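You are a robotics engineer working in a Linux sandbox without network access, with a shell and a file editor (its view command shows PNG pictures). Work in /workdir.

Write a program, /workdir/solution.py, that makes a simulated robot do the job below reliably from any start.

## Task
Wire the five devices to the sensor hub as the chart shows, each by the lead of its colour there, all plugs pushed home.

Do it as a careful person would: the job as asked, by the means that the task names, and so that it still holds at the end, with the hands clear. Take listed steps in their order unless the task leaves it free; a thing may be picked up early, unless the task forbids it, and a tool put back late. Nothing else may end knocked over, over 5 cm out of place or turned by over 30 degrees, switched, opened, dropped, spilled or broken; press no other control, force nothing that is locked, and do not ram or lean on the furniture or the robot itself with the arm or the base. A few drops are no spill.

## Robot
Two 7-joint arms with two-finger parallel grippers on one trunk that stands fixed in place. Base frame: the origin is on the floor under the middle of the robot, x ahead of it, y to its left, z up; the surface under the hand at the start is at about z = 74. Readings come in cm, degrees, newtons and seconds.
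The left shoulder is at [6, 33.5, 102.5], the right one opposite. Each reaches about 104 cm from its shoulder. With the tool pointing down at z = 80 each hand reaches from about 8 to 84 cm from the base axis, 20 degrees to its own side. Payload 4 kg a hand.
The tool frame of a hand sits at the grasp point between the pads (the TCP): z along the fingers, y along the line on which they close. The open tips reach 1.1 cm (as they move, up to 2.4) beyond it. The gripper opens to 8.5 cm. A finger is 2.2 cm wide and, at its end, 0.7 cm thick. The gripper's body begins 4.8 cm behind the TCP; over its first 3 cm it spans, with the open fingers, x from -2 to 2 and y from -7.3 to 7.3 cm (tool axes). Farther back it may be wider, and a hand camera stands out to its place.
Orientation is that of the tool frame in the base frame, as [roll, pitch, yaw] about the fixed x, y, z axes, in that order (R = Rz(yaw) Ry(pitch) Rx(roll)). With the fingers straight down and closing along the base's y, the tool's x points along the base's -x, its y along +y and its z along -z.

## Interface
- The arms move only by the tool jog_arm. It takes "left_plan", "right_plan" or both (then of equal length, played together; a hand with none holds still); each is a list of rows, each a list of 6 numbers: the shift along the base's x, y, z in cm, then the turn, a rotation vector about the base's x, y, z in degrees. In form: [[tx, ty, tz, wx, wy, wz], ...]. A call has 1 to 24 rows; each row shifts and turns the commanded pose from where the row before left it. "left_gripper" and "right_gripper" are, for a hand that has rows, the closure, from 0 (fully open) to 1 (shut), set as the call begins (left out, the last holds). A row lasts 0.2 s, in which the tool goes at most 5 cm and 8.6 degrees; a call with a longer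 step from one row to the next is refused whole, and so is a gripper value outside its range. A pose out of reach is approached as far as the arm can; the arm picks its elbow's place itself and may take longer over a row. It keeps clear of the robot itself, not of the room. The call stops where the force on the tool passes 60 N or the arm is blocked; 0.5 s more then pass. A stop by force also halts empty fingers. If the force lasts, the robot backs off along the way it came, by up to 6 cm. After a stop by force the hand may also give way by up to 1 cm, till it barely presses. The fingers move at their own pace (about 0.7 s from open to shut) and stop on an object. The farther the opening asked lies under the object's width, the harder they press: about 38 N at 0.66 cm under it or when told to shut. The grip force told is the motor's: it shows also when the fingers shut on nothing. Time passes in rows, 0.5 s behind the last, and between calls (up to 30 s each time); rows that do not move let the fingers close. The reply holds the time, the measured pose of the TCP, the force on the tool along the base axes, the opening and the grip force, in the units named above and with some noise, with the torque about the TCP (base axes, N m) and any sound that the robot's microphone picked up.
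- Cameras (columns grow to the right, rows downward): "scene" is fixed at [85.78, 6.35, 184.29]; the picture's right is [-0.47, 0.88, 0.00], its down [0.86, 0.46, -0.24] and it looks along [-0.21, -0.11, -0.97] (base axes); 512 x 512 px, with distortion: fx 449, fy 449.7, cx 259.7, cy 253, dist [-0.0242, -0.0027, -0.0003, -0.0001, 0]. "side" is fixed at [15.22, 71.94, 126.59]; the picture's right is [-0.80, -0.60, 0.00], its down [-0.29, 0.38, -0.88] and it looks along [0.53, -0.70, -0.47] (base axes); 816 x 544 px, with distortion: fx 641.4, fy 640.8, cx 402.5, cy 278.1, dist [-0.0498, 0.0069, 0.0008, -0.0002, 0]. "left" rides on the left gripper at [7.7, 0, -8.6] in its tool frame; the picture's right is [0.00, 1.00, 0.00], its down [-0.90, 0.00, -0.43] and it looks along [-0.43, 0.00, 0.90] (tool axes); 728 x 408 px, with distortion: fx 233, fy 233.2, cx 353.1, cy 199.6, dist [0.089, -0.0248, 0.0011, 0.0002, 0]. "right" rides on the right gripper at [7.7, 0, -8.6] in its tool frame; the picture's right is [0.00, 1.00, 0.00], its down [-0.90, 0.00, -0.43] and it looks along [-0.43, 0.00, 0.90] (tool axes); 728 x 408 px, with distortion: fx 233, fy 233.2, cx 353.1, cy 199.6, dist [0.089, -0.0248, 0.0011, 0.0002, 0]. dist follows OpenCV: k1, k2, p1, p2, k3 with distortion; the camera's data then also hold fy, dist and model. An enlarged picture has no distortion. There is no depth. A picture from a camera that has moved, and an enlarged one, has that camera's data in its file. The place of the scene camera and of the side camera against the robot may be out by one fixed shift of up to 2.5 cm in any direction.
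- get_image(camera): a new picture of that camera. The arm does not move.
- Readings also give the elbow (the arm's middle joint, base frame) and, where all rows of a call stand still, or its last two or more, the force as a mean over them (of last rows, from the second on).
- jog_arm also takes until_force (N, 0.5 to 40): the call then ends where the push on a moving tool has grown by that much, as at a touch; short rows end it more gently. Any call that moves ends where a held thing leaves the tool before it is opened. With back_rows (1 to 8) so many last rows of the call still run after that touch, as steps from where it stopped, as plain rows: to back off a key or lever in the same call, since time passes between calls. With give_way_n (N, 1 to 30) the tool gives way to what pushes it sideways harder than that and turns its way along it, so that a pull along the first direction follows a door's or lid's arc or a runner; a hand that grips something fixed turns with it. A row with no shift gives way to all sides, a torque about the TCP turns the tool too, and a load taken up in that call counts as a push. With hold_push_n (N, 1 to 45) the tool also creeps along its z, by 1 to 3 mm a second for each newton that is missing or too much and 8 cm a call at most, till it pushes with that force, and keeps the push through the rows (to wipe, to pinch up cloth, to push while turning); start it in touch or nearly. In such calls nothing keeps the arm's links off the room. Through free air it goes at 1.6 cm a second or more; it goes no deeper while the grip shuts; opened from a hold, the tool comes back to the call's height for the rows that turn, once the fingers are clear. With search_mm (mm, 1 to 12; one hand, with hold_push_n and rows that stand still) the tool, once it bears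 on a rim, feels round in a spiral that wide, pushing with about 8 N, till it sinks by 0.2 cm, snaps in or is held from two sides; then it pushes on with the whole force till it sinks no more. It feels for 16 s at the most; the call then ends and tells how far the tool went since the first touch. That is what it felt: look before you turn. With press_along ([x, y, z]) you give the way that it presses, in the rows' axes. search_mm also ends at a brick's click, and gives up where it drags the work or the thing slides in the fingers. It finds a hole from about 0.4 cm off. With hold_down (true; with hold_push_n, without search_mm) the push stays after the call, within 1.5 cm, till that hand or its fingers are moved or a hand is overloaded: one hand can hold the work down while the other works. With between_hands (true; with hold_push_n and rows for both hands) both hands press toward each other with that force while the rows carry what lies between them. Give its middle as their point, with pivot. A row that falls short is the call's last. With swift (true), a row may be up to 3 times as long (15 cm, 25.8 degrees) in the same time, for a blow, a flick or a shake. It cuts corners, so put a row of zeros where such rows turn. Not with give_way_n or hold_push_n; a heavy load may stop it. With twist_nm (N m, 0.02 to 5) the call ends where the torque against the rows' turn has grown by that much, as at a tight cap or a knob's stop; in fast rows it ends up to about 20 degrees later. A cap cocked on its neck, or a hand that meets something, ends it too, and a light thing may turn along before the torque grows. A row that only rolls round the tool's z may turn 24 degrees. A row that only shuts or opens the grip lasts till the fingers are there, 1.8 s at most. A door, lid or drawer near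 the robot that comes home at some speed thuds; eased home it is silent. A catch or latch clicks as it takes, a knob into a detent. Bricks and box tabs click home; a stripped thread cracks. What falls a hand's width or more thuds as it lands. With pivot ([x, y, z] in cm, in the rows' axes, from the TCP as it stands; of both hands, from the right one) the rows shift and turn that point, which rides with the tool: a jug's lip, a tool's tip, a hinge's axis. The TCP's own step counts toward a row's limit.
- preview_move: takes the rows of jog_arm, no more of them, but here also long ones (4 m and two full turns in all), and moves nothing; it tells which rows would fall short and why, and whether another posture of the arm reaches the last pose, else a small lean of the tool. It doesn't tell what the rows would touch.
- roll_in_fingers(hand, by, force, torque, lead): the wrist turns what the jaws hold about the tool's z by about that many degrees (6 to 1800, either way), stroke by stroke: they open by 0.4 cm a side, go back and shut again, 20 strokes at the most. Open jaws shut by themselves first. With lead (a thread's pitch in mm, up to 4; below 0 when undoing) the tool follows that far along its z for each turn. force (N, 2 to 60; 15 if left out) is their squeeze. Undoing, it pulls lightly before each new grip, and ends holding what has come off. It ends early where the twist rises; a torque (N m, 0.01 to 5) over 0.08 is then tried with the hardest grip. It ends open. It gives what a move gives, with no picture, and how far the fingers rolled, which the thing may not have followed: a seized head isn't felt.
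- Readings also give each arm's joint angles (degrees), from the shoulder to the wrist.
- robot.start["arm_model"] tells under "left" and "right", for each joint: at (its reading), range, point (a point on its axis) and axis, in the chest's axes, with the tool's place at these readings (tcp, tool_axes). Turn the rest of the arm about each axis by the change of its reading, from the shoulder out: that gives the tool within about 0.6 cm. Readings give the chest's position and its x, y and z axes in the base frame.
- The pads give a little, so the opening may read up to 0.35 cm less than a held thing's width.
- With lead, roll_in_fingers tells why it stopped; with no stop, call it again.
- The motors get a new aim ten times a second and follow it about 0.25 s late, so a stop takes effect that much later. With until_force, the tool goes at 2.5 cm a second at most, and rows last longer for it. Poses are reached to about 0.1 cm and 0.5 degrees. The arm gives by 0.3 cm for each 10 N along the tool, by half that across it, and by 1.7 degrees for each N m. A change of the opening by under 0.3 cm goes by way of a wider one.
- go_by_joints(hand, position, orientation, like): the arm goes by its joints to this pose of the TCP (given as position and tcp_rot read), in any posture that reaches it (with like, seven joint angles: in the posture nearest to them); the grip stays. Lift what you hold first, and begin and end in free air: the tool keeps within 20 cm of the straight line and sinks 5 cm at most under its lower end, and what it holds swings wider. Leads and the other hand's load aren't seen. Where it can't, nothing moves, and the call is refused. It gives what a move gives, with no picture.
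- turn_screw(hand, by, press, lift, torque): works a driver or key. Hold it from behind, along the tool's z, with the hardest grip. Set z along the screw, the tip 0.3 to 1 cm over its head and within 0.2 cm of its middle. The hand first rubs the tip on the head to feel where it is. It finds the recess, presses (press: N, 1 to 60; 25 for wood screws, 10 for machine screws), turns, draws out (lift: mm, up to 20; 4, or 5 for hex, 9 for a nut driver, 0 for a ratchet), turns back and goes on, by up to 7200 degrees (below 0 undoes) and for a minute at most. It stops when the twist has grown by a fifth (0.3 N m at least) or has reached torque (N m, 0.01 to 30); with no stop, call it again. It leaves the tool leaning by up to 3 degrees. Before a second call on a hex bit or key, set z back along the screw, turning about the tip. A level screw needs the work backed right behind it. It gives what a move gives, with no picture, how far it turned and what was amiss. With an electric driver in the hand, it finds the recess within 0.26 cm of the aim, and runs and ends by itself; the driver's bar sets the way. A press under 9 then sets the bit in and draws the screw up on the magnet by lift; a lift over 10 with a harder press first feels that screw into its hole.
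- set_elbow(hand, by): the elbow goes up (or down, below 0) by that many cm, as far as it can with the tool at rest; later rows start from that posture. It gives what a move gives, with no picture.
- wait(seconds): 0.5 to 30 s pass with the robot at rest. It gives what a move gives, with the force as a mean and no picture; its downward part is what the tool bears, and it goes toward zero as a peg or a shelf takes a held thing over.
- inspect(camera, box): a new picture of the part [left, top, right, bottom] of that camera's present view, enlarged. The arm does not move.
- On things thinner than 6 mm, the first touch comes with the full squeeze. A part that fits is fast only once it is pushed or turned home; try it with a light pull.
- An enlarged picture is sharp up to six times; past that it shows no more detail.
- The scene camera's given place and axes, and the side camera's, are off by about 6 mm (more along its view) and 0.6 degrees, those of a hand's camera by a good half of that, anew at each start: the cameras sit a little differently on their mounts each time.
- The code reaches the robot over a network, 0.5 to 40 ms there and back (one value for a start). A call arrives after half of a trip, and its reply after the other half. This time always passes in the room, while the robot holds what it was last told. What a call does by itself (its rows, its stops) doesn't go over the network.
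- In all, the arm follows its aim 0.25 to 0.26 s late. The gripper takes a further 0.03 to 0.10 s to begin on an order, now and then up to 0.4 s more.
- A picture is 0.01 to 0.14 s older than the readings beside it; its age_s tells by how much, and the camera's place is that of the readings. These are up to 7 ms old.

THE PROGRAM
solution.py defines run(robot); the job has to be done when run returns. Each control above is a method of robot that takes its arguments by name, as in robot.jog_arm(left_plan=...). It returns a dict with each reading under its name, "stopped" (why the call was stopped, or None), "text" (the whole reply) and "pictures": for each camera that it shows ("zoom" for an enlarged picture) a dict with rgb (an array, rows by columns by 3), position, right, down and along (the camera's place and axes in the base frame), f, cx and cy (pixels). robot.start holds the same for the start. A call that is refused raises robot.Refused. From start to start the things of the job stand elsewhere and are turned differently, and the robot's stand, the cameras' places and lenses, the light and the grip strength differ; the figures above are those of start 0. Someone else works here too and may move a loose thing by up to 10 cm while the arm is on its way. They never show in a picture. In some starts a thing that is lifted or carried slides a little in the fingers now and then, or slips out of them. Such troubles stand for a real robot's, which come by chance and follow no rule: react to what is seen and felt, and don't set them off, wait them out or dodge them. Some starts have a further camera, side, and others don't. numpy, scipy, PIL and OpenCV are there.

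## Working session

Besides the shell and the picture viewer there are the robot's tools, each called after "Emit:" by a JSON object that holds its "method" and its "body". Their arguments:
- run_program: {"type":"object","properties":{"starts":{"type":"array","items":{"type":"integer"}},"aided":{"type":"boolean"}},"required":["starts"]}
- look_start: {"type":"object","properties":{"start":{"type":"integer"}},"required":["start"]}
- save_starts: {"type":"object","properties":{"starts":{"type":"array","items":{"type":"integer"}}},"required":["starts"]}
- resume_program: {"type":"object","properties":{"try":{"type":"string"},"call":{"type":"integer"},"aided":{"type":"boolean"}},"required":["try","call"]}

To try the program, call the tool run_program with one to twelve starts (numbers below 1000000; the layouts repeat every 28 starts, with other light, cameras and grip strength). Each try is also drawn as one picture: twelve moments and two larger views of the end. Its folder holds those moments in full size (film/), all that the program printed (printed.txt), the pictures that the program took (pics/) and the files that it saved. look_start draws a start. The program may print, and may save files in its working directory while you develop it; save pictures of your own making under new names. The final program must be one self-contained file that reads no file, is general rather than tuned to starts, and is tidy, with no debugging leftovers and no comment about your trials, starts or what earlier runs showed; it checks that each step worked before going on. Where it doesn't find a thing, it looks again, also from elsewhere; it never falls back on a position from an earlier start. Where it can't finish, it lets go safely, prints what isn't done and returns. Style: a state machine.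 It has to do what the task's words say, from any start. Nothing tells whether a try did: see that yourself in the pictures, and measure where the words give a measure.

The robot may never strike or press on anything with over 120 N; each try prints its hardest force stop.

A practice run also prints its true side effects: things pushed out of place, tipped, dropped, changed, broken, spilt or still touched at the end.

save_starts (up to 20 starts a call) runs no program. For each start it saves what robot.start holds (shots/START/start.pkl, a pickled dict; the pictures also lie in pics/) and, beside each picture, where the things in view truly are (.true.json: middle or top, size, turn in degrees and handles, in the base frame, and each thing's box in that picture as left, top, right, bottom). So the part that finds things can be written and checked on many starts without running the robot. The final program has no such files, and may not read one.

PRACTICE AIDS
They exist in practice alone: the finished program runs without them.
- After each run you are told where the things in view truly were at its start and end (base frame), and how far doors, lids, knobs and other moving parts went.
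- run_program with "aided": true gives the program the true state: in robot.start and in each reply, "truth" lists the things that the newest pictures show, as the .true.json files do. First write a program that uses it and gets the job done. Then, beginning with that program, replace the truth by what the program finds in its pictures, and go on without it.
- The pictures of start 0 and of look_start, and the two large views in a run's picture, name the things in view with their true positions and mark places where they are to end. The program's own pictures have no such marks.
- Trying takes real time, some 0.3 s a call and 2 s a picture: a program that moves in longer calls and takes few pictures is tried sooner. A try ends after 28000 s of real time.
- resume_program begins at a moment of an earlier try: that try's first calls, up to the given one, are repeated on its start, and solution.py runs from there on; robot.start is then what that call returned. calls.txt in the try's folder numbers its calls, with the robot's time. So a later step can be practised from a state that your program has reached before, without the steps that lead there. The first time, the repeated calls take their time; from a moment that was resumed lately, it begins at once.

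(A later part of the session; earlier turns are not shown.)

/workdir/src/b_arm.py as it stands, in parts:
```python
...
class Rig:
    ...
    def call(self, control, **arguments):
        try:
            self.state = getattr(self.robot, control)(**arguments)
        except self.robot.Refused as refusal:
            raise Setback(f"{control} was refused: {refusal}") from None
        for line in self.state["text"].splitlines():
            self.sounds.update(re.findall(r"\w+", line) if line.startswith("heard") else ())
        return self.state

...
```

Emit:
{"method": "run_program", "body": {"starts": [0,1,2,3,4,5,6,7,8,9,15,27], "aided": true}}

```text
start 0: the program ran to its end; ended at 0 s after 1 calls; force stops 0; side effects: none; picture: runs/015_start0/film.png
truly, at the start (base frame, cm): grey lead middle [69.1, -31.7, 74.3]; grey plug middle [51.9, -34.2, 74.7], turned -159.0 degrees; grey plug middle [86.3, -29.2, 74.7], turned -156.0 degrees; black lead middle [76.6, -35.8, 74.3]; black plug middle [59.3, -37.5, 74.7], turned -161.0 degrees; black plug middle [93.9, -34.2, 74.7], turned -161.0 degrees; yellow lead middle [60.4, 30.2, 74.3]; yellow plug middle [43.1, 29.3, 74.7], turned -165.0 degrees; yellow plug middle [77.8, 31.1, 74.7], turned -155.0 degrees; green lead middle [64.9, -41.9, 74.3]; green plug middle [47.8, -45.4, 74.7], turned -155.0 degrees; green plug middle [81.9, -38.4, 74.7], turned -155.0 degrees; orange lead middle [71.2, 35.8, 74.3]; orange plug middle [53.9, 33.4, 74.7], turned -160.0 degrees; orange plug middle [88.4, 38.2, 74.7], turned -150.0 degrees; wiring chart middle [77.6, 4.8, 87.3], turned -90.0 degrees
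truly, at the end (base frame, cm): grey lead middle [69.1, -31.7, 74.3]; grey plug middle [51.9, -34.2, 74.7], turned -159.0 degrees; grey plug middle [86.3, -29.2, 74.7], turned -156.0 degrees; black lead middle [76.6, -35.8, 74.3]; black plug middle [59.3, -37.5, 74.7], turned -161.0 degrees; black plug middle [93.9, -34.2, 74.7], turned -161.0 degrees; yellow lead middle [60.4, 30.2, 74.3]; yellow plug middle [43.1, 29.3, 74.7], turned -165.0 degrees; yellow plug middle [77.8, 31.1, 74.7], turned -155.0 degrees; green lead middle [64.9, -41.9, 74.3]; green plug middle [47.8, -45.4, 74.7], turned -155.0 degrees; green plug middle [81.9, -38.4, 74.7], turned -155.0 degrees; orange lead middle [71.2, 35.8, 74.3]; orange plug middle [53.9, 33.4, 74.7], turned -160.0 degrees; orange plug middle [88.4, 38.2, 74.7], turned -150.0 degrees; wiring chart middle [77.6, 4.8, 87.3], turned -90.0 degrees
1 0 Traceback (most recent call last):
  File "solution.py", line 1297, in run
    job.run()
    ~~~~~~~^^
  File "solution.py", line 792, in run
    state = state()
  File "solution.py", line 1284, in wrapped
    r = inner(*a, **k)
  File "solution.py", line 822, in survey
    joints = rig.joints(hand)
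  File "solution.py", line 219, in joints
    return np.array(self.state[hand + "_joint angles"], float)
                    ~~~~~~~~~~^^^^^^^^^^^^^^^^^^^^^^^^
KeyError: 'left_joint angles'

1 0 end: filled [] setbacks 0

start 1: the program ran to its end; ended at 0 s after 1 calls; force stops 0; side effects: none; picture: runs/015_start1/film.png
truly, at the start (base frame, cm): grey lead middle [57.5, -36.5, 74.3]; grey plug middle [40.1, -36.3, 74.7], turned -169.0 degrees; grey plug middle [74.9, -36.8, 74.7], turned -166.0 degrees; black lead middle [55.6, -56.5, 74.3]; black plug middle [38.5, -60.1, 74.7], turned -155.0 degrees; black plug middle [72.6, -52.9, 74.7], turned -154.0 degrees; yellow lead middle [66.7, 23.7, 74.3]; yellow plug middle [49.4, 23.0, 74.7], turned -134.0 degrees; yellow plug middle [84.1, 24.5, 74.7], turned -125.0 degrees; green lead middle [71.4, -41.2, 74.3]; green plug middle [54.1, -42.9, 74.7], turned -161.0 degrees; green plug middle [88.8, -39.5, 74.7], turned -161.0 degrees; orange lead middle [70.4, 20.4, 74.5]; orange plug middle [56.3, 29.9, 74.8], turned -72.0 degrees; orange plug middle [86.9, 16.8, 74.7], turned -170.0 degrees; wiring chart middle [80.2, -11.1, 87.3], turned -86.0 degrees
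truly, at the end (base frame, cm): grey lead middle [57.5, -36.5, 74.3]; grey plug middle [40.1, -36.3, 74.7], turned -169.0 degrees; grey plug middle [74.9, -36.8, 74.7], turned -166.0 degrees; black lead middle [55.6, -56.5, 74.3]; black plug middle [38.5, -60.1, 74.7], turned -155.0 degrees; black plug middle [72.6, -52.9, 74.7], turned -154.0 degrees; yellow lead middle [66.7, 23.7, 74.3]; yellow plug middle [49.4, 23.0, 74.7], turned -134.0 degrees; yellow plug middle [84.1, 24.5, 74.7], turned -125.0 degrees; green lead middle [71.4, -41.2, 74.3]; green plug middle [54.1, -42.9, 74.7], turned -161.0 degrees; green plug middle [88.8, -39.5, 74.7], turned -161.0 degrees; orange lead middle [70.4, 20.4, 74.5]; orange plug middle [56.3, 29.9, 74.8], turned -72.0 degrees; orange plug middle [86.9, 16.8, 74.7], turned -170.0 degrees; wiring chart middle [80.2, -11.1, 87.3], turned -86.0 degrees
1 0 Traceback (most recent call last):
  File "solution.py", line 1297, in run
    job.run()
    ~~~~~~~^^
  File "solution.py", line 792, in run
    state = state()
  File "solution.py", line 1284, in wrapped
    r = inner(*a, **k)
  File "solution.py", line 822, in survey
    joints = rig.joints(hand)
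  File "solution.py", line 219, in joints
    return np.array(self.state[hand + "_joint angles"], float)
                    ~~~~~~~~~~^^^^^^^^^^^^^^^^^^^^^^^^
KeyError: 'left_joint angles'

1 0 end: filled [] setbacks 0

start 2: the program ran to its end; ended at 0 s after 1 calls; force stops 0; side effects: none; picture: runs/015_start2/film.png
truly, at the start (base frame, cm): grey lead middle [70.6, -22.8, 74.3]; grey plug middle [53.2, -22.2, 74.7], turned -170.0 degrees; grey plug middle [88.0, -23.4, 74.7], turned -167.0 degrees; black lead middle [75.2, -36.3, 74.3]; black plug middle [58.0, -38.8, 74.7], turned -158.0 degrees; black plug middle [92.4, -33.7, 74.7], turned -158.0 degrees; yellow lead middle [72.1, 34.8, 74.3]; yellow plug middle [54.7, 35.6, 74.7], turned -170.0 degrees; yellow plug middle [89.5, 34.0, 74.7], turned -161.0 degrees; green lead middle [71.7, -30.8, 74.3]; green plug middle [54.3, -31.6, 74.7], turned -164.0 degrees; green plug middle [89.1, -29.9, 74.7], turned -164.0 degrees; orange lead middle [66.9, 48.1, 74.3]; orange plug middle [49.5, 48.7, 74.7], turned -169.0 degrees; orange plug middle [84.3, 47.6, 74.7], turned -160.0 degrees; wiring chart middle [80.3, 8.5, 87.3], turned -97.0 degrees
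truly, at the end (base frame, cm): grey lead middle [70.6, -22.8, 74.3]; grey plug middle [53.2, -22.2, 74.7], turned -170.0 degrees; grey plug middle [88.0, -23.4, 74.7], turned -167.0 degrees; black lead middle [75.2, -36.3, 74.3]; black plug middle [58.0, -38.8, 74.7], turned -158.0 degrees; black plug middle [92.4, -33.7, 74.7], turned -158.0 degrees; yellow lead middle [72.1, 34.8, 74.3]; yellow plug middle [54.7, 35.6, 74.7], turned -170.0 degrees; yellow plug middle [89.5, 34.0, 74.7], turned -161.0 degrees; green lead middle [71.7, -30.8, 74.3]; green plug middle [54.3, -31.6, 74.7], turned -164.0 degrees; green plug middle [89.1, -29.9, 74.7], turned -164.0 degrees; orange lead middle [66.9, 48.1, 74.3]; orange plug middle [49.5, 48.7, 74.7], turned -169.0 degrees; orange plug middle [84.3, 47.6, 74.7], turned -160.0 degrees; wiring chart middle [80.3, 8.5, 87.3], turned -97.0 degrees
1 0 Traceback (most recent call last):
  File "solution.py", line 1297, in run
    job.run()
    ~~~~~~~^^
  File "solution.py", line 792, in run
    state = state()
  File "solution.py", line 1284, in wrapped
    r = inner(*a, **k)
  File "solution.py", line 822, in survey
    joints = rig.joints(hand)
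  File "solution.py", line 219, in joints
    return np.array(self.state[hand + "_joint angles"], float)
                    ~~~~~~~~~~^^^^^^^^^^^^^^^^^^^^^^^^
KeyError: 'left_joint angles'

1 0 end: filled [] setbacks 0

start 3: the program ran to its end; ended at 0 s after 1 calls; force stops 0; side effects: none; picture: runs/015_start3/film.png
truly, at the start (base frame, cm): grey lead middle [64.6, -34.2, 74.5]; grey plug middle [47.5, -31.3, 74.8], turned -23.0 degrees; grey plug middle [81.8, -33.5, 74.7], turned 163.0 degrees; black lead middle [64.5, -44.2, 74.3]; black plug middle [47.1, -45.8, 74.7], turned -161.0 degrees; black plug middle [81.8, -42.6, 74.7], turned -161.0 degrees; yellow lead middle [57.4, 28.1, 74.3]; yellow plug middle [40.2, 25.9, 74.7], turned -160.0 degrees; yellow plug middle [74.7, 30.4, 74.7], turned -151.0 degrees; green lead middle [57.3, -33.5, 74.3]; green plug middle [40.3, -36.7, 74.7], turned -157.0 degrees; green plug middle [74.1, -29.0, 74.7], turned -158.0 degrees; orange lead middle [74.8, 34.4, 74.3]; orange plug middle [57.8, 38.1, 74.7], turned -180.0 degrees; orange plug middle [91.8, 30.7, 74.7], turned -171.0 degrees; wiring chart middle [79.1, 3.1, 87.3], turned -79.0 degrees
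truly, at the end (base frame, cm): grey lead middle [64.6, -34.2, 74.5]; grey plug middle [47.5, -31.3, 74.8], turned -23.0 degrees; grey plug middle [81.8, -33.5, 74.7], turned 163.0 degrees; black lead middle [64.5, -44.2, 74.3]; black plug middle [47.1, -45.8, 74.7], turned -161.0 degrees; black plug middle [81.8, -42.6, 74.7], turned -161.0 degrees; yellow lead middle [57.4, 28.1, 74.3]; yellow plug middle [40.2, 25.9, 74.7], turned -160.0 degrees; yellow plug middle [74.7, 30.4, 74.7], turned -151.0 degrees; green lead middle [57.3, -33.5, 74.3]; green plug middle [40.3, -36.7, 74.7], turned -157.0 degrees; green plug middle [74.1, -29.0, 74.7], turned -158.0 degrees; orange lead middle [74.8, 34.4, 74.3]; orange plug middle [57.8, 38.1, 74.7], turned -180.0 degrees; orange plug middle [91.8, 30.7, 74.7], turned -171.0 degrees; wiring chart middle [79.1, 3.1, 87.3], turned -79.0 degrees
1 0 Traceback (most recent call last):
  File "solution.py", line 1297, in run
    job.run()
    ~~~~~~~^^
  File "solution.py", line 792, in run
    state = state()
  File "solution.py", line 1284, in wrapped
    r = inner(*a, **k)
  File "solution.py", line 822, in survey
    joints = rig.joints(hand)
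  File "solution.py", line 219, in joints
    return np.array(self.state[hand + "_joint angles"], float)
                    ~~~~~~~~~~^^^^^^^^^^^^^^^^^^^^^^^^
KeyError: 'left_joint angles'

1 0 end: filled [] setbacks 0

start 4: the program ran to its end; ended at 0 s after 1 calls; force stops 0; side effects: none; picture: runs/015_start4/film.png
truly, at the start (base frame, cm): grey lead middle [71.4, -18.8, 74.3]; grey plug middle [54.1, -20.4, 74.7], turned -170.0 degrees; grey plug middle [88.7, -16.9, 74.7], turned -153.0 degrees; black lead middle [82.0, -29.8, 74.3]; black plug middle [65.5, -35.5, 74.7], turned -147.0 degrees; black plug middle [98.4, -24.2, 74.7], turned -145.0 degrees; yellow lead middle [77.3, 36.9, 74.3]; yellow plug middle [59.9, 37.0, 74.7], turned -168.0 degrees; yellow plug middle [94.7, 36.7, 74.7], turned -159.0 degrees; green lead middle [67.5, -29.8, 74.3]; green plug middle [50.1, -29.7, 74.7], turned -169.0 degrees; green plug middle [84.9, -30.0, 74.8], turned 1.0 degrees; orange lead middle [75.4, 43.8, 74.3]; orange plug middle [58.0, 44.0, 74.7], turned -169.0 degrees; orange plug middle [92.8, 43.5, 74.7], turned -159.0 degrees
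truly, at the end (base frame, cm): grey lead middle [71.4, -18.8, 74.3]; grey plug middle [54.1, -20.4, 74.7], turned -170.0 degrees; grey plug middle [88.7, -16.9, 74.7], turned -153.0 degrees; black lead middle [82.0, -29.8, 74.3]; black plug middle [65.5, -35.5, 74.7], turned -147.0 degrees; black plug middle [98.4, -24.2, 74.7], turned -145.0 degrees; yellow lead middle [77.3, 36.9, 74.3]; yellow plug middle [59.9, 37.0, 74.7], turned -168.0 degrees; yellow plug middle [94.7, 36.7, 74.7], turned -159.0 degrees; green lead middle [67.5, -29.8, 74.3]; green plug middle [50.1, -29.7, 74.7], turned -169.0 degrees; green plug middle [84.9, -30.0, 74.8], turned 1.0 degrees; orange lead middle [75.4, 43.8, 74.3]; orange plug middle [58.0, 44.0, 74.7], turned -169.0 degrees; orange plug middle [92.8, 43.5, 74.7], turned -159.0 degrees
1 0 Traceback (most recent call last):
  File "solution.py", line 1297, in run
    job.run()
    ~~~~~~~^^
  File "solution.py", line 792, in run
    state = state()
  File "solution.py", line 1284, in wrapped
    r = inner(*a, **k)
  File "solution.py", line 822, in survey
    joints = rig.joints(hand)
  File "solution.py", line 219, in joints
    return np.array(self.state[hand + "_joint angles"], float)
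                    ~~~~~~~~~~^^^^^^^^^^^^^^^^^^^^^^^^
KeyError: 'left_joint angles'

1 0 end: filled [] setbacks 0

start 5: the program ran to its end; ended at 0 s after 1 calls; force stops 0; side effects: none; picture: runs/015_start5/film.png
truly, at the start (base frame, cm): grey lead middle [72.9, -24.0, 74.3]; grey plug middle [55.8, -25.3, 74.7], turned 171.0 degrees; grey plug middle [90.0, -20.9, 74.7], turned -171.0 degrees; black lead middle [79.0, -35.6, 74.3]; black plug middle [62.0, -38.9, 74.7], turned -173.0 degrees; black plug middle [96.1, -31.8, 74.7], turned -155.0 degrees; yellow lead middle [74.1, 33.4, 74.5]; yellow plug middle [57.1, 34.5, 74.8], turned -24.0 degrees; yellow plug middle [91.3, 35.6, 74.7], turned 145.0 degrees; green lead middle [67.5, -28.9, 74.3]; green plug middle [50.9, -32.0, 74.7], turned 175.0 degrees; green plug middle [81.9, -19.7, 74.8], turned 46.0 degrees; orange lead middle [65.2, 31.6, 74.3]; orange plug middle [48.2, 28.0, 74.7], turned -176.0 degrees; orange plug middle [81.9, 36.1, 74.7], turned -134.0 degrees
truly, at the end (base frame, cm): grey lead middle [72.9, -24.0, 74.3]; grey plug middle [55.8, -25.3, 74.7], turned 171.0 degrees; grey plug middle [90.0, -20.9, 74.7], turned -171.0 degrees; black lead middle [79.0, -35.6, 74.3]; black plug middle [62.0, -38.9, 74.7], turned -173.0 degrees; black plug middle [96.1, -31.8, 74.7], turned -155.0 degrees; yellow lead middle [74.1, 33.4, 74.5]; yellow plug middle [57.1, 34.5, 74.8], turned -24.0 degrees; yellow plug middle [91.3, 35.6, 74.7], turned 145.0 degrees; green lead middle [67.5, -28.9, 74.3]; green plug middle [50.9, -32.0, 74.7], turned 175.0 degrees; green plug middle [81.9, -19.7, 74.8], turned 46.0 degrees; orange lead middle [65.2, 31.6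, 74.3]; orange plug middle [48.2, 28.0, 74.7], turned -176.0 degrees; orange plug middle [81.9, 36.1, 74.7], turned -134.0 degrees
1 0 Traceback (most recent call last):
  File "solution.py", line 1297, in run
    job.run()
    ~~~~~~~^^
  File "solution.py", line 792, in run
    state = state()
  File "solution.py", line 1284, in wrapped
    r = inner(*a, **k)
  File "solution.py", line 822, in survey
    joints = rig.joints(hand)
  File "solution.py", line 219, in joints
    return np.array(self.state[hand + "_joint angles"], float)
                    ~~~~~~~~~~^^^^^^^^^^^^^^^^^^^^^^^^
KeyError: 'left_joint angles'

1 0 end: filled [] setbacks 0

start 6: the program ran to its end; ended at 0 s after 1 calls; force stops 0; side effects: none; picture: runs/015_start6/film.png
truly, at the start (base frame, cm): grey lead middle [77.2, -22.8, 74.3]; grey plug middle [59.9, -25.2, 74.7], turned -157.0 degrees; grey plug middle [94.5, -20.8, 74.7], turned -161.0 degrees; black lead middle [83.2, -30.5, 74.3]; black plug middle [66.4, -35.2, 74.7], turned -151.0 degrees; black plug middle [99.9, -25.8, 74.7], turned -151.0 degrees; yellow lead middle [66.5, 34.4, 74.3]; yellow plug middle [49.1, 33.5, 74.7], turned -171.0 degrees; yellow plug middle [83.9, 34.8, 74.7], turned -173.0 degrees; green lead middle [65.0, -21.6, 74.3]; green plug middle [48.6, -27.3, 74.7], turned -149.0 degrees; green plug middle [81.6, -16.0, 74.7], turned -153.0 degrees; orange lead middle [80.3, 40.5, 74.3]; orange plug middle [63.0, 42.0, 74.7], turned -173.0 degrees; orange plug middle [97.7, 39.0, 74.7], turned -163.0 degrees
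truly, at the end (base frame, cm): grey lead middle [77.2, -22.8, 74.3]; grey plug middle [59.9, -25.2, 74.7], turned -157.0 degrees; grey plug middle [94.5, -20.8, 74.7], turned -161.0 degrees; black lead middle [83.2, -30.5, 74.3]; black plug middle [66.4, -35.2, 74.7], turned -151.0 degrees; black plug middle [99.9, -25.8, 74.7], turned -151.0 degrees; yellow lead middle [66.5, 34.4, 74.3]; yellow plug middle [49.1, 33.5, 74.7], turned -171.0 degrees; yellow plug middle [83.9, 34.8, 74.7], turned -173.0 degrees; green lead middle [65.0, -21.6, 74.3]; green plug middle [48.6, -27.3, 74.7], turned -149.0 degrees; green plug middle [81.6, -16.0, 74.7], turned -153.0 degrees; orange lead middle [80.3, 40.5, 74.3]; orange plug middle [63.0, 42.0, 74.7], turned -173.0 degrees; orange plug middle [97.7, 39.0, 74.7], turned -163.0 degrees
1 0 Traceback (most recent call last):
  File "solution.py", line 1297, in run
    job.run()
    ~~~~~~~^^
  File "solution.py", line 792, in run
    state = state()
  File "solution.py", line 1284, in wrapped
    r = inner(*a, **k)
  File "solution.py", line 822, in survey
    joints = rig.joints(hand)
  File "solution.py", line 219, in joints
    return np.array(self.state[hand + "_joint angles"], float)
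                    ~~~~~~~~~~^^^^^^^^^^^^^^^^^^^^^^^^
KeyError: 'left_joint angles'

1 0 end: filled [] setbacks 0

start 7: the program ran to its end; ended at 0 s after 1 calls; force stops 0; side effects: none; picture: runs/015_start7/film.png
truly, at the start (base frame, cm): grey lead middle [63.7, -30.2, 74.3]; grey plug middle [46.3, -30.1, 74.7], turned -168.0 degrees; grey plug middle [81.1, -30.4, 74.7], turned -165.0 degrees; black lead middle [75.1, -38.1, 74.3]; black plug middle [58.7, -43.7, 74.7], turned -96.0 degrees; black plug middle [91.5, -32.5, 74.7], turned 138.0 degrees; yellow lead middle [67.3, 31.7, 74.3]; yellow plug middle [50.1, 33.9, 74.7], turned -175.0 degrees; yellow plug middle [84.6, 29.5, 74.7], turned -166.0 degrees; green lead middle [68.5, -36.7, 74.5]; green plug middle [51.1, -35.9, 74.7], turned -158.0 degrees; green plug middle [85.6, -39.2, 74.8], turned -14.0 degrees; orange lead middle [72.0, 43.9, 74.3]; orange plug middle [54.6, 42.6, 74.7], turned -163.0 degrees; orange plug middle [89.3, 45.2, 74.7], turned -154.0 degrees; wiring chart middle [90.4, -0.4, 87.3], turned -99.0 degrees
truly, at the end (base frame, cm): grey lead middle [63.7, -30.2, 74.3]; grey plug middle [46.3, -30.1, 74.7], turned -168.0 degrees; grey plug middle [81.1, -30.4, 74.7], turned -165.0 degrees; black lead middle [75.1, -38.1, 74.3]; black plug middle [58.7, -43.7, 74.7], turned -96.0 degrees; black plug middle [91.5, -32.5, 74.7], turned 138.0 degrees; yellow lead middle [67.3, 31.7, 74.3]; yellow plug middle [50.1, 33.9, 74.7], turned -175.0 degrees; yellow plug middle [84.6, 29.5, 74.7], turned -166.0 degrees; green lead middle [68.5, -36.7, 74.5]; green plug middle [51.1, -35.9, 74.7], turned -158.0 degrees; green plug middle [85.6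, -39.2, 74.8], turned -14.0 degrees; orange lead middle [72.0, 43.9, 74.3]; orange plug middle [54.6, 42.6, 74.7], turned -163.0 degrees; orange plug middle [89.3, 45.2, 74.7], turned -154.0 degrees; wiring chart middle [90.4, -0.4, 87.3], turned -99.0 degrees
1 0 Traceback (most recent call last):
  File "solution.py", line 1297, in run
    job.run()
    ~~~~~~~^^
  File "solution.py", line 792, in run
    state = state()
  File "solution.py", line 1284, in wrapped
    r = inner(*a, **k)
  File "solution.py", line 822, in survey
    joints = rig.joints(hand)
  File "solution.py", line 219, in joints
    return np.array(self.state[hand + "_joint angles"], float)
                    ~~~~~~~~~~^^^^^^^^^^^^^^^^^^^^^^^^
KeyError: 'left_joint angles'

1 0 end: filled [] setbacks 0

start 8: the program ran to its end; ended at 0 s after 1 calls; force stops 0; side effects: none; picture: runs/015_start8/film.png
truly, at the start (base frame, cm): grey lead middle [58.7, -31.6, 74.3]; grey plug middle [41.3, -31.6, 74.7], turned -167.0 degrees; grey plug middle [76.1, -31.5, 74.7], turned -164.0 degrees; black lead middle [69.6, -41.6, 74.3]; black plug middle [52.2, -42.1, 74.7], turned -165.0 degrees; black plug middle [87.0, -41.1, 74.7], turned -165.0 degrees; yellow lead middle [66.6, 28.2, 74.3]; yellow plug middle [49.6, 24.7, 74.7], turned -90.0 degrees; yellow plug middle [83.6, 31.8, 74.7], turned -138.0 degrees; green lead middle [62.1, -37.5, 74.3]; green plug middle [44.8, -39.3, 74.7], turned -161.0 degrees; green plug middle [79.4, -35.8, 74.7], turned -161.0 degrees; orange lead middle [59.3, 34.9, 74.3]; orange plug middle [42.5, 30.5, 74.7], turned -153.0 degrees; orange plug middle [76.2, 39.3, 74.7], turned -144.0 degrees; wiring chart middle [80.7, 0.1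, 87.3], turned -81.0 degrees
truly, at the end (base frame, cm): grey lead middle [58.7, -31.6, 74.3]; grey plug middle [41.3, -31.6, 74.7], turned -167.0 degrees; grey plug middle [76.1, -31.5, 74.7], turned -164.0 degrees; black lead middle [69.6, -41.6, 74.3]; black plug middle [52.2, -42.1, 74.7], turned -165.0 degrees; black plug middle [87.0, -41.1, 74.7], turned -165.0 degrees; yellow lead middle [66.6, 28.2, 74.3]; yellow plug middle [49.6, 24.7, 74.7], turned -90.0 degrees; yellow plug middle [83.6, 31.8, 74.7], turned -138.0 degrees; green lead middle [62.1, -37.5, 74.3]; green plug middle [44.8, -39.3, 74.7], turned -161.0 degrees; green plug middle [79.4, -35.8, 74.7], turned -161.0 degrees; orange lead middle [59.3, 34.9, 74.3]; orange plug middle [42.5, 30.5, 74.7], turned -153.0 degrees; orange plug middle [76.2, 39.3, 74.7], turned -144.0 degrees; wiring chart middle [80.7, 0.1, 87.3], turned -81.0 degrees
1 0 Traceback (most recent call last):
  File "solution.py", line 1297, in run
    job.run()
    ~~~~~~~^^
  File "solution.py", line 792, in run
    state = state()
  File "solution.py", line 1284, in wrapped
    r = inner(*a, **k)
  File "solution.py", line 822, in survey
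    joints = rig.joints(hand)
  File "solution.py", line 219, in joints
    return np.array(self.state[hand + "_joint angles"], float)
                    ~~~~~~~~~~^^^^^^^^^^^^^^^^^^^^^^^^
KeyError: 'left_joint angles'

1 0 end: filled [] setbacks 0

start 9: the program ran to its end; ended at 0 s after 1 calls; force stops 0; side effects: none; picture: runs/015_start9/film.png
truly, at the start (base frame, cm): grey lead middle [65.4, -22.7, 74.3]; grey plug middle [48.2, -25.0, 74.7], turned -160.0 degrees; grey plug middle [82.7, -20.5, 74.7], turned -157.0 degrees; black lead middle [77.7, -34.2, 74.3]; black plug middle [60.3, -34.8, 74.7], turned -164.0 degrees; black plug middle [95.1, -33.6, 74.7], turned -164.0 degrees; yellow lead middle [70.9, 40.3, 74.3]; yellow plug middle [53.5, 40.0, 74.7], turned -167.0 degrees; yellow plug middle [88.3, 40.6, 74.7], turned -157.0 degrees; green lead middle [78.3, -29.0, 74.3]; green plug middle [60.9, -30.0, 74.7], turned -163.0 degrees; green plug middle [95.6, -28.0, 74.7], turned -163.0 degrees; orange lead middle [73.6, 44.8, 74.3]; orange plug middle [56.2, 43.7, 74.7], turned -164.0 degrees; orange plug middle [90.9, 45.9, 74.7], turned -155.0 degrees
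truly, at the end (base frame, cm): grey lead middle [65.4, -22.7, 74.3]; grey plug middle [48.2, -25.0, 74.7], turned -160.0 degrees; grey plug middle [82.7, -20.5, 74.7], turned -157.0 degrees; black lead middle [77.7, -34.2, 74.3]; black plug middle [60.3, -34.8, 74.7], turned -164.0 degrees; black plug middle [95.1, -33.6, 74.7], turned -164.0 degrees; yellow lead middle [70.9, 40.3, 74.3]; yellow plug middle [53.5, 40.0, 74.7], turned -167.0 degrees; yellow plug middle [88.3, 40.6, 74.7], turned -157.0 degrees; green lead middle [78.3, -29.0, 74.3]; green plug middle [60.9, -30.0, 74.7], turned -163.0 degrees; green plug middle [95.6, -28.0, 74.7], turned -163.0 degrees; orange lead middle [73.6, 44.8, 74.3]; orange plug middle [56.2, 43.7, 74.7], turned -164.0 degrees; orange plug middle [90.9, 45.9, 74.7], turned -155.0 degrees
1 0 Traceback (most recent call last):
  File "solution.py", line 1297, in run
    job.run()
    ~~~~~~~^^
  File "solution.py", line 792, in run
    state = state()
  File "solution.py", line 1284, in wrapped
    r = inner(*a, **k)
  File "solution.py", line 822, in survey
    joints = rig.joints(hand)
  File "solution.py", line 219, in joints
    return np.array(self.state[hand + "_joint angles"], float)
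                    ~~~~~~~~~~^^^^^^^^^^^^^^^^^^^^^^^^
KeyError: 'left_joint angles'

1 0 end: filled [] setbacks 0

start 15: the program ran to its end; ended at 0 s after 1 calls; force stops 0; side effects: none; picture: runs/015_start15/film.png
truly, at the start (base frame, cm): grey lead middle [71.1, -13.4, 74.7]; grey plug middle [55.9, -6.8, 75.5], turned 97.0 degrees; grey plug middle [88.3, -13.9, 74.7], turned -166.0 degrees; black lead middle [62.6, -30.4, 74.3]; black plug middle [45.3, -32.2, 74.7], turned -161.0 degrees; black plug middle [79.9, -28.6, 74.7], turned -161.0 degrees; yellow lead middle [61.2, 42.4, 74.3]; yellow plug middle [44.4, 37.9, 74.7], turned -153.0 degrees; yellow plug middle [78.1, 46.9, 74.7], turned -143.0 degrees; green lead middle [64.9, -17.1, 74.3]; green plug middle [48.3, -22.4, 74.7], turned -157.0 degrees; green plug middle [81.5, -12.0, 74.7], turned -158.0 degrees; orange lead middle [78.9, 49.4, 74.3]; orange plug middle [61.9, 53.0, 74.7], turned -179.0 degrees; orange plug middle [96.0, 45.9, 74.7], turned -170.0 degrees
truly, at the end (base frame, cm): grey lead middle [71.1, -13.4, 74.7]; grey plug middle [55.9, -6.8, 75.5], turned 97.0 degrees; grey plug middle [88.3, -13.9, 74.7], turned -166.0 degrees; black lead middle [62.6, -30.4, 74.3]; black plug middle [45.3, -32.2, 74.7], turned -161.0 degrees; black plug middle [79.9, -28.6, 74.7], turned -161.0 degrees; yellow lead middle [61.2, 42.4, 74.3]; yellow plug middle [44.4, 37.9, 74.7], turned -153.0 degrees; yellow plug middle [78.1, 46.9, 74.7], turned -143.0 degrees; green lead middle [64.9, -17.1, 74.3]; green plug middle [48.3, -22.4, 74.7], turned -157.0 degrees; green plug middle [81.5, -12.0, 74.7], turned -158.0 degrees; orange lead middle [78.9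, 49.4, 74.3]; orange plug middle [61.9, 53.0, 74.7], turned -179.0 degrees; orange plug middle [96.0, 45.9, 74.7], turned -170.0 degrees
1 0 Traceback (most recent call last):
  File "solution.py", line 1297, in run
    job.run()
    ~~~~~~~^^
  File "solution.py", line 792, in run
    state = state()
  File "solution.py", line 1284, in wrapped
    r = inner(*a, **k)
  File "solution.py", line 822, in survey
    joints = rig.joints(hand)
  File "solution.py", line 219, in joints
    return np.array(self.state[hand + "_joint angles"], float)
                    ~~~~~~~~~~^^^^^^^^^^^^^^^^^^^^^^^^
KeyError: 'left_joint angles'

1 0 end: filled [] setbacks 0

start 27: the program ran to its end; ended at 0 s after 1 calls; force stops 0; side effects: none; picture: runs/015_start27/film.png
truly, at the start (base frame, cm): grey lead middle [53.6, -16.9, 74.4]; grey plug middle [36.3, -16.0, 74.7], turned -108.0 degrees; grey plug middle [70.6, -19.2, 74.8], turned -14.0 degrees; black lead middle [55.2, -30.4, 74.3]; black plug middle [37.8, -31.3, 74.7], turned -164.0 degrees; black plug middle [72.6, -29.6, 74.7], turned -164.0 degrees; yellow lead middle [54.3, 44.9, 74.3]; yellow plug middle [36.9, 45.1, 74.7], turned -169.0 degrees; yellow plug middle [71.7, 44.6, 74.7], turned -159.0 degrees; green lead middle [64.2, -16.8, 74.4]; green plug middle [46.9, -14.7, 74.8], turned -4.0 degrees; green plug middle [81.4, -19.2, 74.7], turned -118.0 degrees; orange lead middle [64.0, 49.4, 74.3]; orange plug middle [46.7, 47.3, 74.7], turned -161.0 degrees; orange plug middle [81.3, 51.5, 74.7], turned -151.0 degrees; wiring chart middle [75.6, 9.3, 87.3], turned -82.0 degrees
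truly, at the end (base frame, cm): grey lead middle [53.6, -16.9, 74.4]; grey plug middle [36.3, -16.0, 74.7], turned -108.0 degrees; grey plug middle [70.6, -19.2, 74.8], turned -14.0 degrees; black lead middle [55.2, -30.4, 74.3]; black plug middle [37.8, -31.3, 74.7], turned -164.0 degrees; black plug middle [72.6, -29.6, 74.7], turned -164.0 degrees; yellow lead middle [54.3, 44.9, 74.3]; yellow plug middle [36.9, 45.1, 74.7], turned -169.0 degrees; yellow plug middle [71.7, 44.6, 74.7], turned -159.0 degrees; green lead middle [64.2, -16.8, 74.4]; green plug middle [46.9, -14.7, 74.8], turned -4.0 degrees; green plug middle [81.4, -19.2, 74.7], turned -118.0 degrees; orange lead middle [64.0, 49.4, 74.3]; orange plug middle [46.7, 47.3, 74.7], turned -161.0 degrees; orange plug middle [81.3, 51.5, 74.7], turned -151.0 degrees; wiring chart middle [75.6, 9.3, 87.3], turned -82.0 degrees
1 0 Traceback (most recent call last):
  File "solution.py", line 1297, in run
    job.run()
    ~~~~~~~^^
  File "solution.py", line 792, in run
    state = state()
  File "solution.py", line 1284, in wrapped
    r = inner(*a, **k)
  File "solution.py", line 822, in survey
    joints = rig.joints(hand)
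  File "solution.py", line 219, in joints
    return np.array(self.state[hand + "_joint angles"], float)
                    ~~~~~~~~~~^^^^^^^^^^^^^^^^^^^^^^^^
KeyError: 'left_joint angles'

1 0 end: filled [] setbacks 0
```

```bash
cd /workdir; cat runs/015_start0/log.txt | head -3; python - <<'E'
p='src/b_arm.py'; s=open(p).read()
s=s.replace('''            self.state = getattr(self.robot, control)(**arguments)
''','''            self.state = {**self.state, **getattr(self.robot, control)(**arguments)}
''')
open(p,'w').write(s)
E
cat src/*.py spy.py > solution.py; cat >> solution.py <<'E'
def PREP(job, spy):
    inner = job.choose
    job.choose = lambda: None if len(job.filled) >= 2 or spy.t > 260 else inner()
E
```

```text
picture reply keys ['stopped', 'text', 'taken', 'truth', 'pictures']
!!! Traceback (most recent call last):
  File "solution.py", line 1297, in run
```

Emit:
{"method": "run_program", "body": {"starts": [3], "aided": true}}

```text
start 3: the program ran to its end; ended at 215 s after 168 calls; force stops 0; side effects: none; picture: runs/016_start3/film.png
truly, at the start (base frame, cm): grey lead middle [64.6, -34.2, 74.5]; grey plug middle [47.5, -31.3, 74.8], turned -23.0 degrees; grey plug middle [81.8, -33.5, 74.7], turned 163.0 degrees; black lead middle [64.5, -44.2, 74.3]; black plug middle [47.1, -45.8, 74.7], turned -161.0 degrees; black plug middle [81.8, -42.6, 74.7], turned -161.0 degrees; yellow lead middle [57.4, 28.1, 74.3]; yellow plug middle [40.2, 25.9, 74.7], turned -160.0 degrees; yellow plug middle [74.7, 30.4, 74.7], turned -151.0 degrees; green lead middle [57.3, -33.5, 74.3]; green plug middle [40.3, -36.7, 74.7], turned -157.0 degrees; green plug middle [74.1, -29.0, 74.7], turned -158.0 degrees; orange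 lead middle [74.8, 34.4, 74.3]; orange plug middle [57.8, 38.1, 74.7], turned -180.0 degrees; orange plug middle [91.8, 30.7, 74.7], turned -171.0 degrees; wiring chart middle [79.1, 3.1, 87.3], turned -79.0 degrees
truly, at the end (base frame, cm): grey lead middle [58.5, -33.6, 74.3]; grey plug middle [41.4, -30.8, 74.7], turned 167.0 degrees; grey plug middle [75.9, -33.9, 74.7], turned -152.0 degrees; black lead middle [64.5, -44.2, 74.3]; black plug middle [47.1, -45.8, 74.7], turned -161.0 degrees; black plug middle [81.8, -42.6, 74.7], turned -161.0 degrees; yellow lead middle [57.4, 28.1, 74.3]; yellow plug middle [40.2, 25.9, 74.7], turned -160.0 degrees; yellow plug middle [74.7, 30.4, 74.7], turned -151.0 degrees; green lead middle [55.1, -2.5, 86.4]; green plug middle [47.8, 1.8, 79.9], turned 79.0 degrees; green plug middle [57.9, -12.5, 81.2], turned 5.0 degrees; orange lead middle [74.8, 34.4, 74.3]; orange plug middle [57.8, 38.1, 74.7], turned -180.0 degrees; orange plug middle [91.8, 30.7, 74.7], turned -171.0 degrees; wiring chart middle [79.1, 3.1, 87.3], turned -79.0 degrees
25 24 pick: a place is out of the left hand's reach
36 34 pick: a place is out of the left hand's reach
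47 45 pick: a place is out of the left hand's reach
58 55 pick: a place is out of the left hand's reach
69 65 pick: a place is out of the left hand's reach
80 76 pick: a place is out of the left hand's reach
91 86 pick: a place is out of the left hand's reach
102 97 pick: a place is out of the left hand's reach
168 215 Not done: the lead of the chart's row 3, to port 5, is not home.
168 215 Not done: the lead of the chart's row 2, to port 1, is not home.
168 215 Not done: the lead of the chart's row 1, to port 3, is not home.
168 215 Not done: the lead of the chart's row 5, to port 4, is not home.
168 215 end: filled [np.int64(1), np.int64(8)] setbacks 8
```

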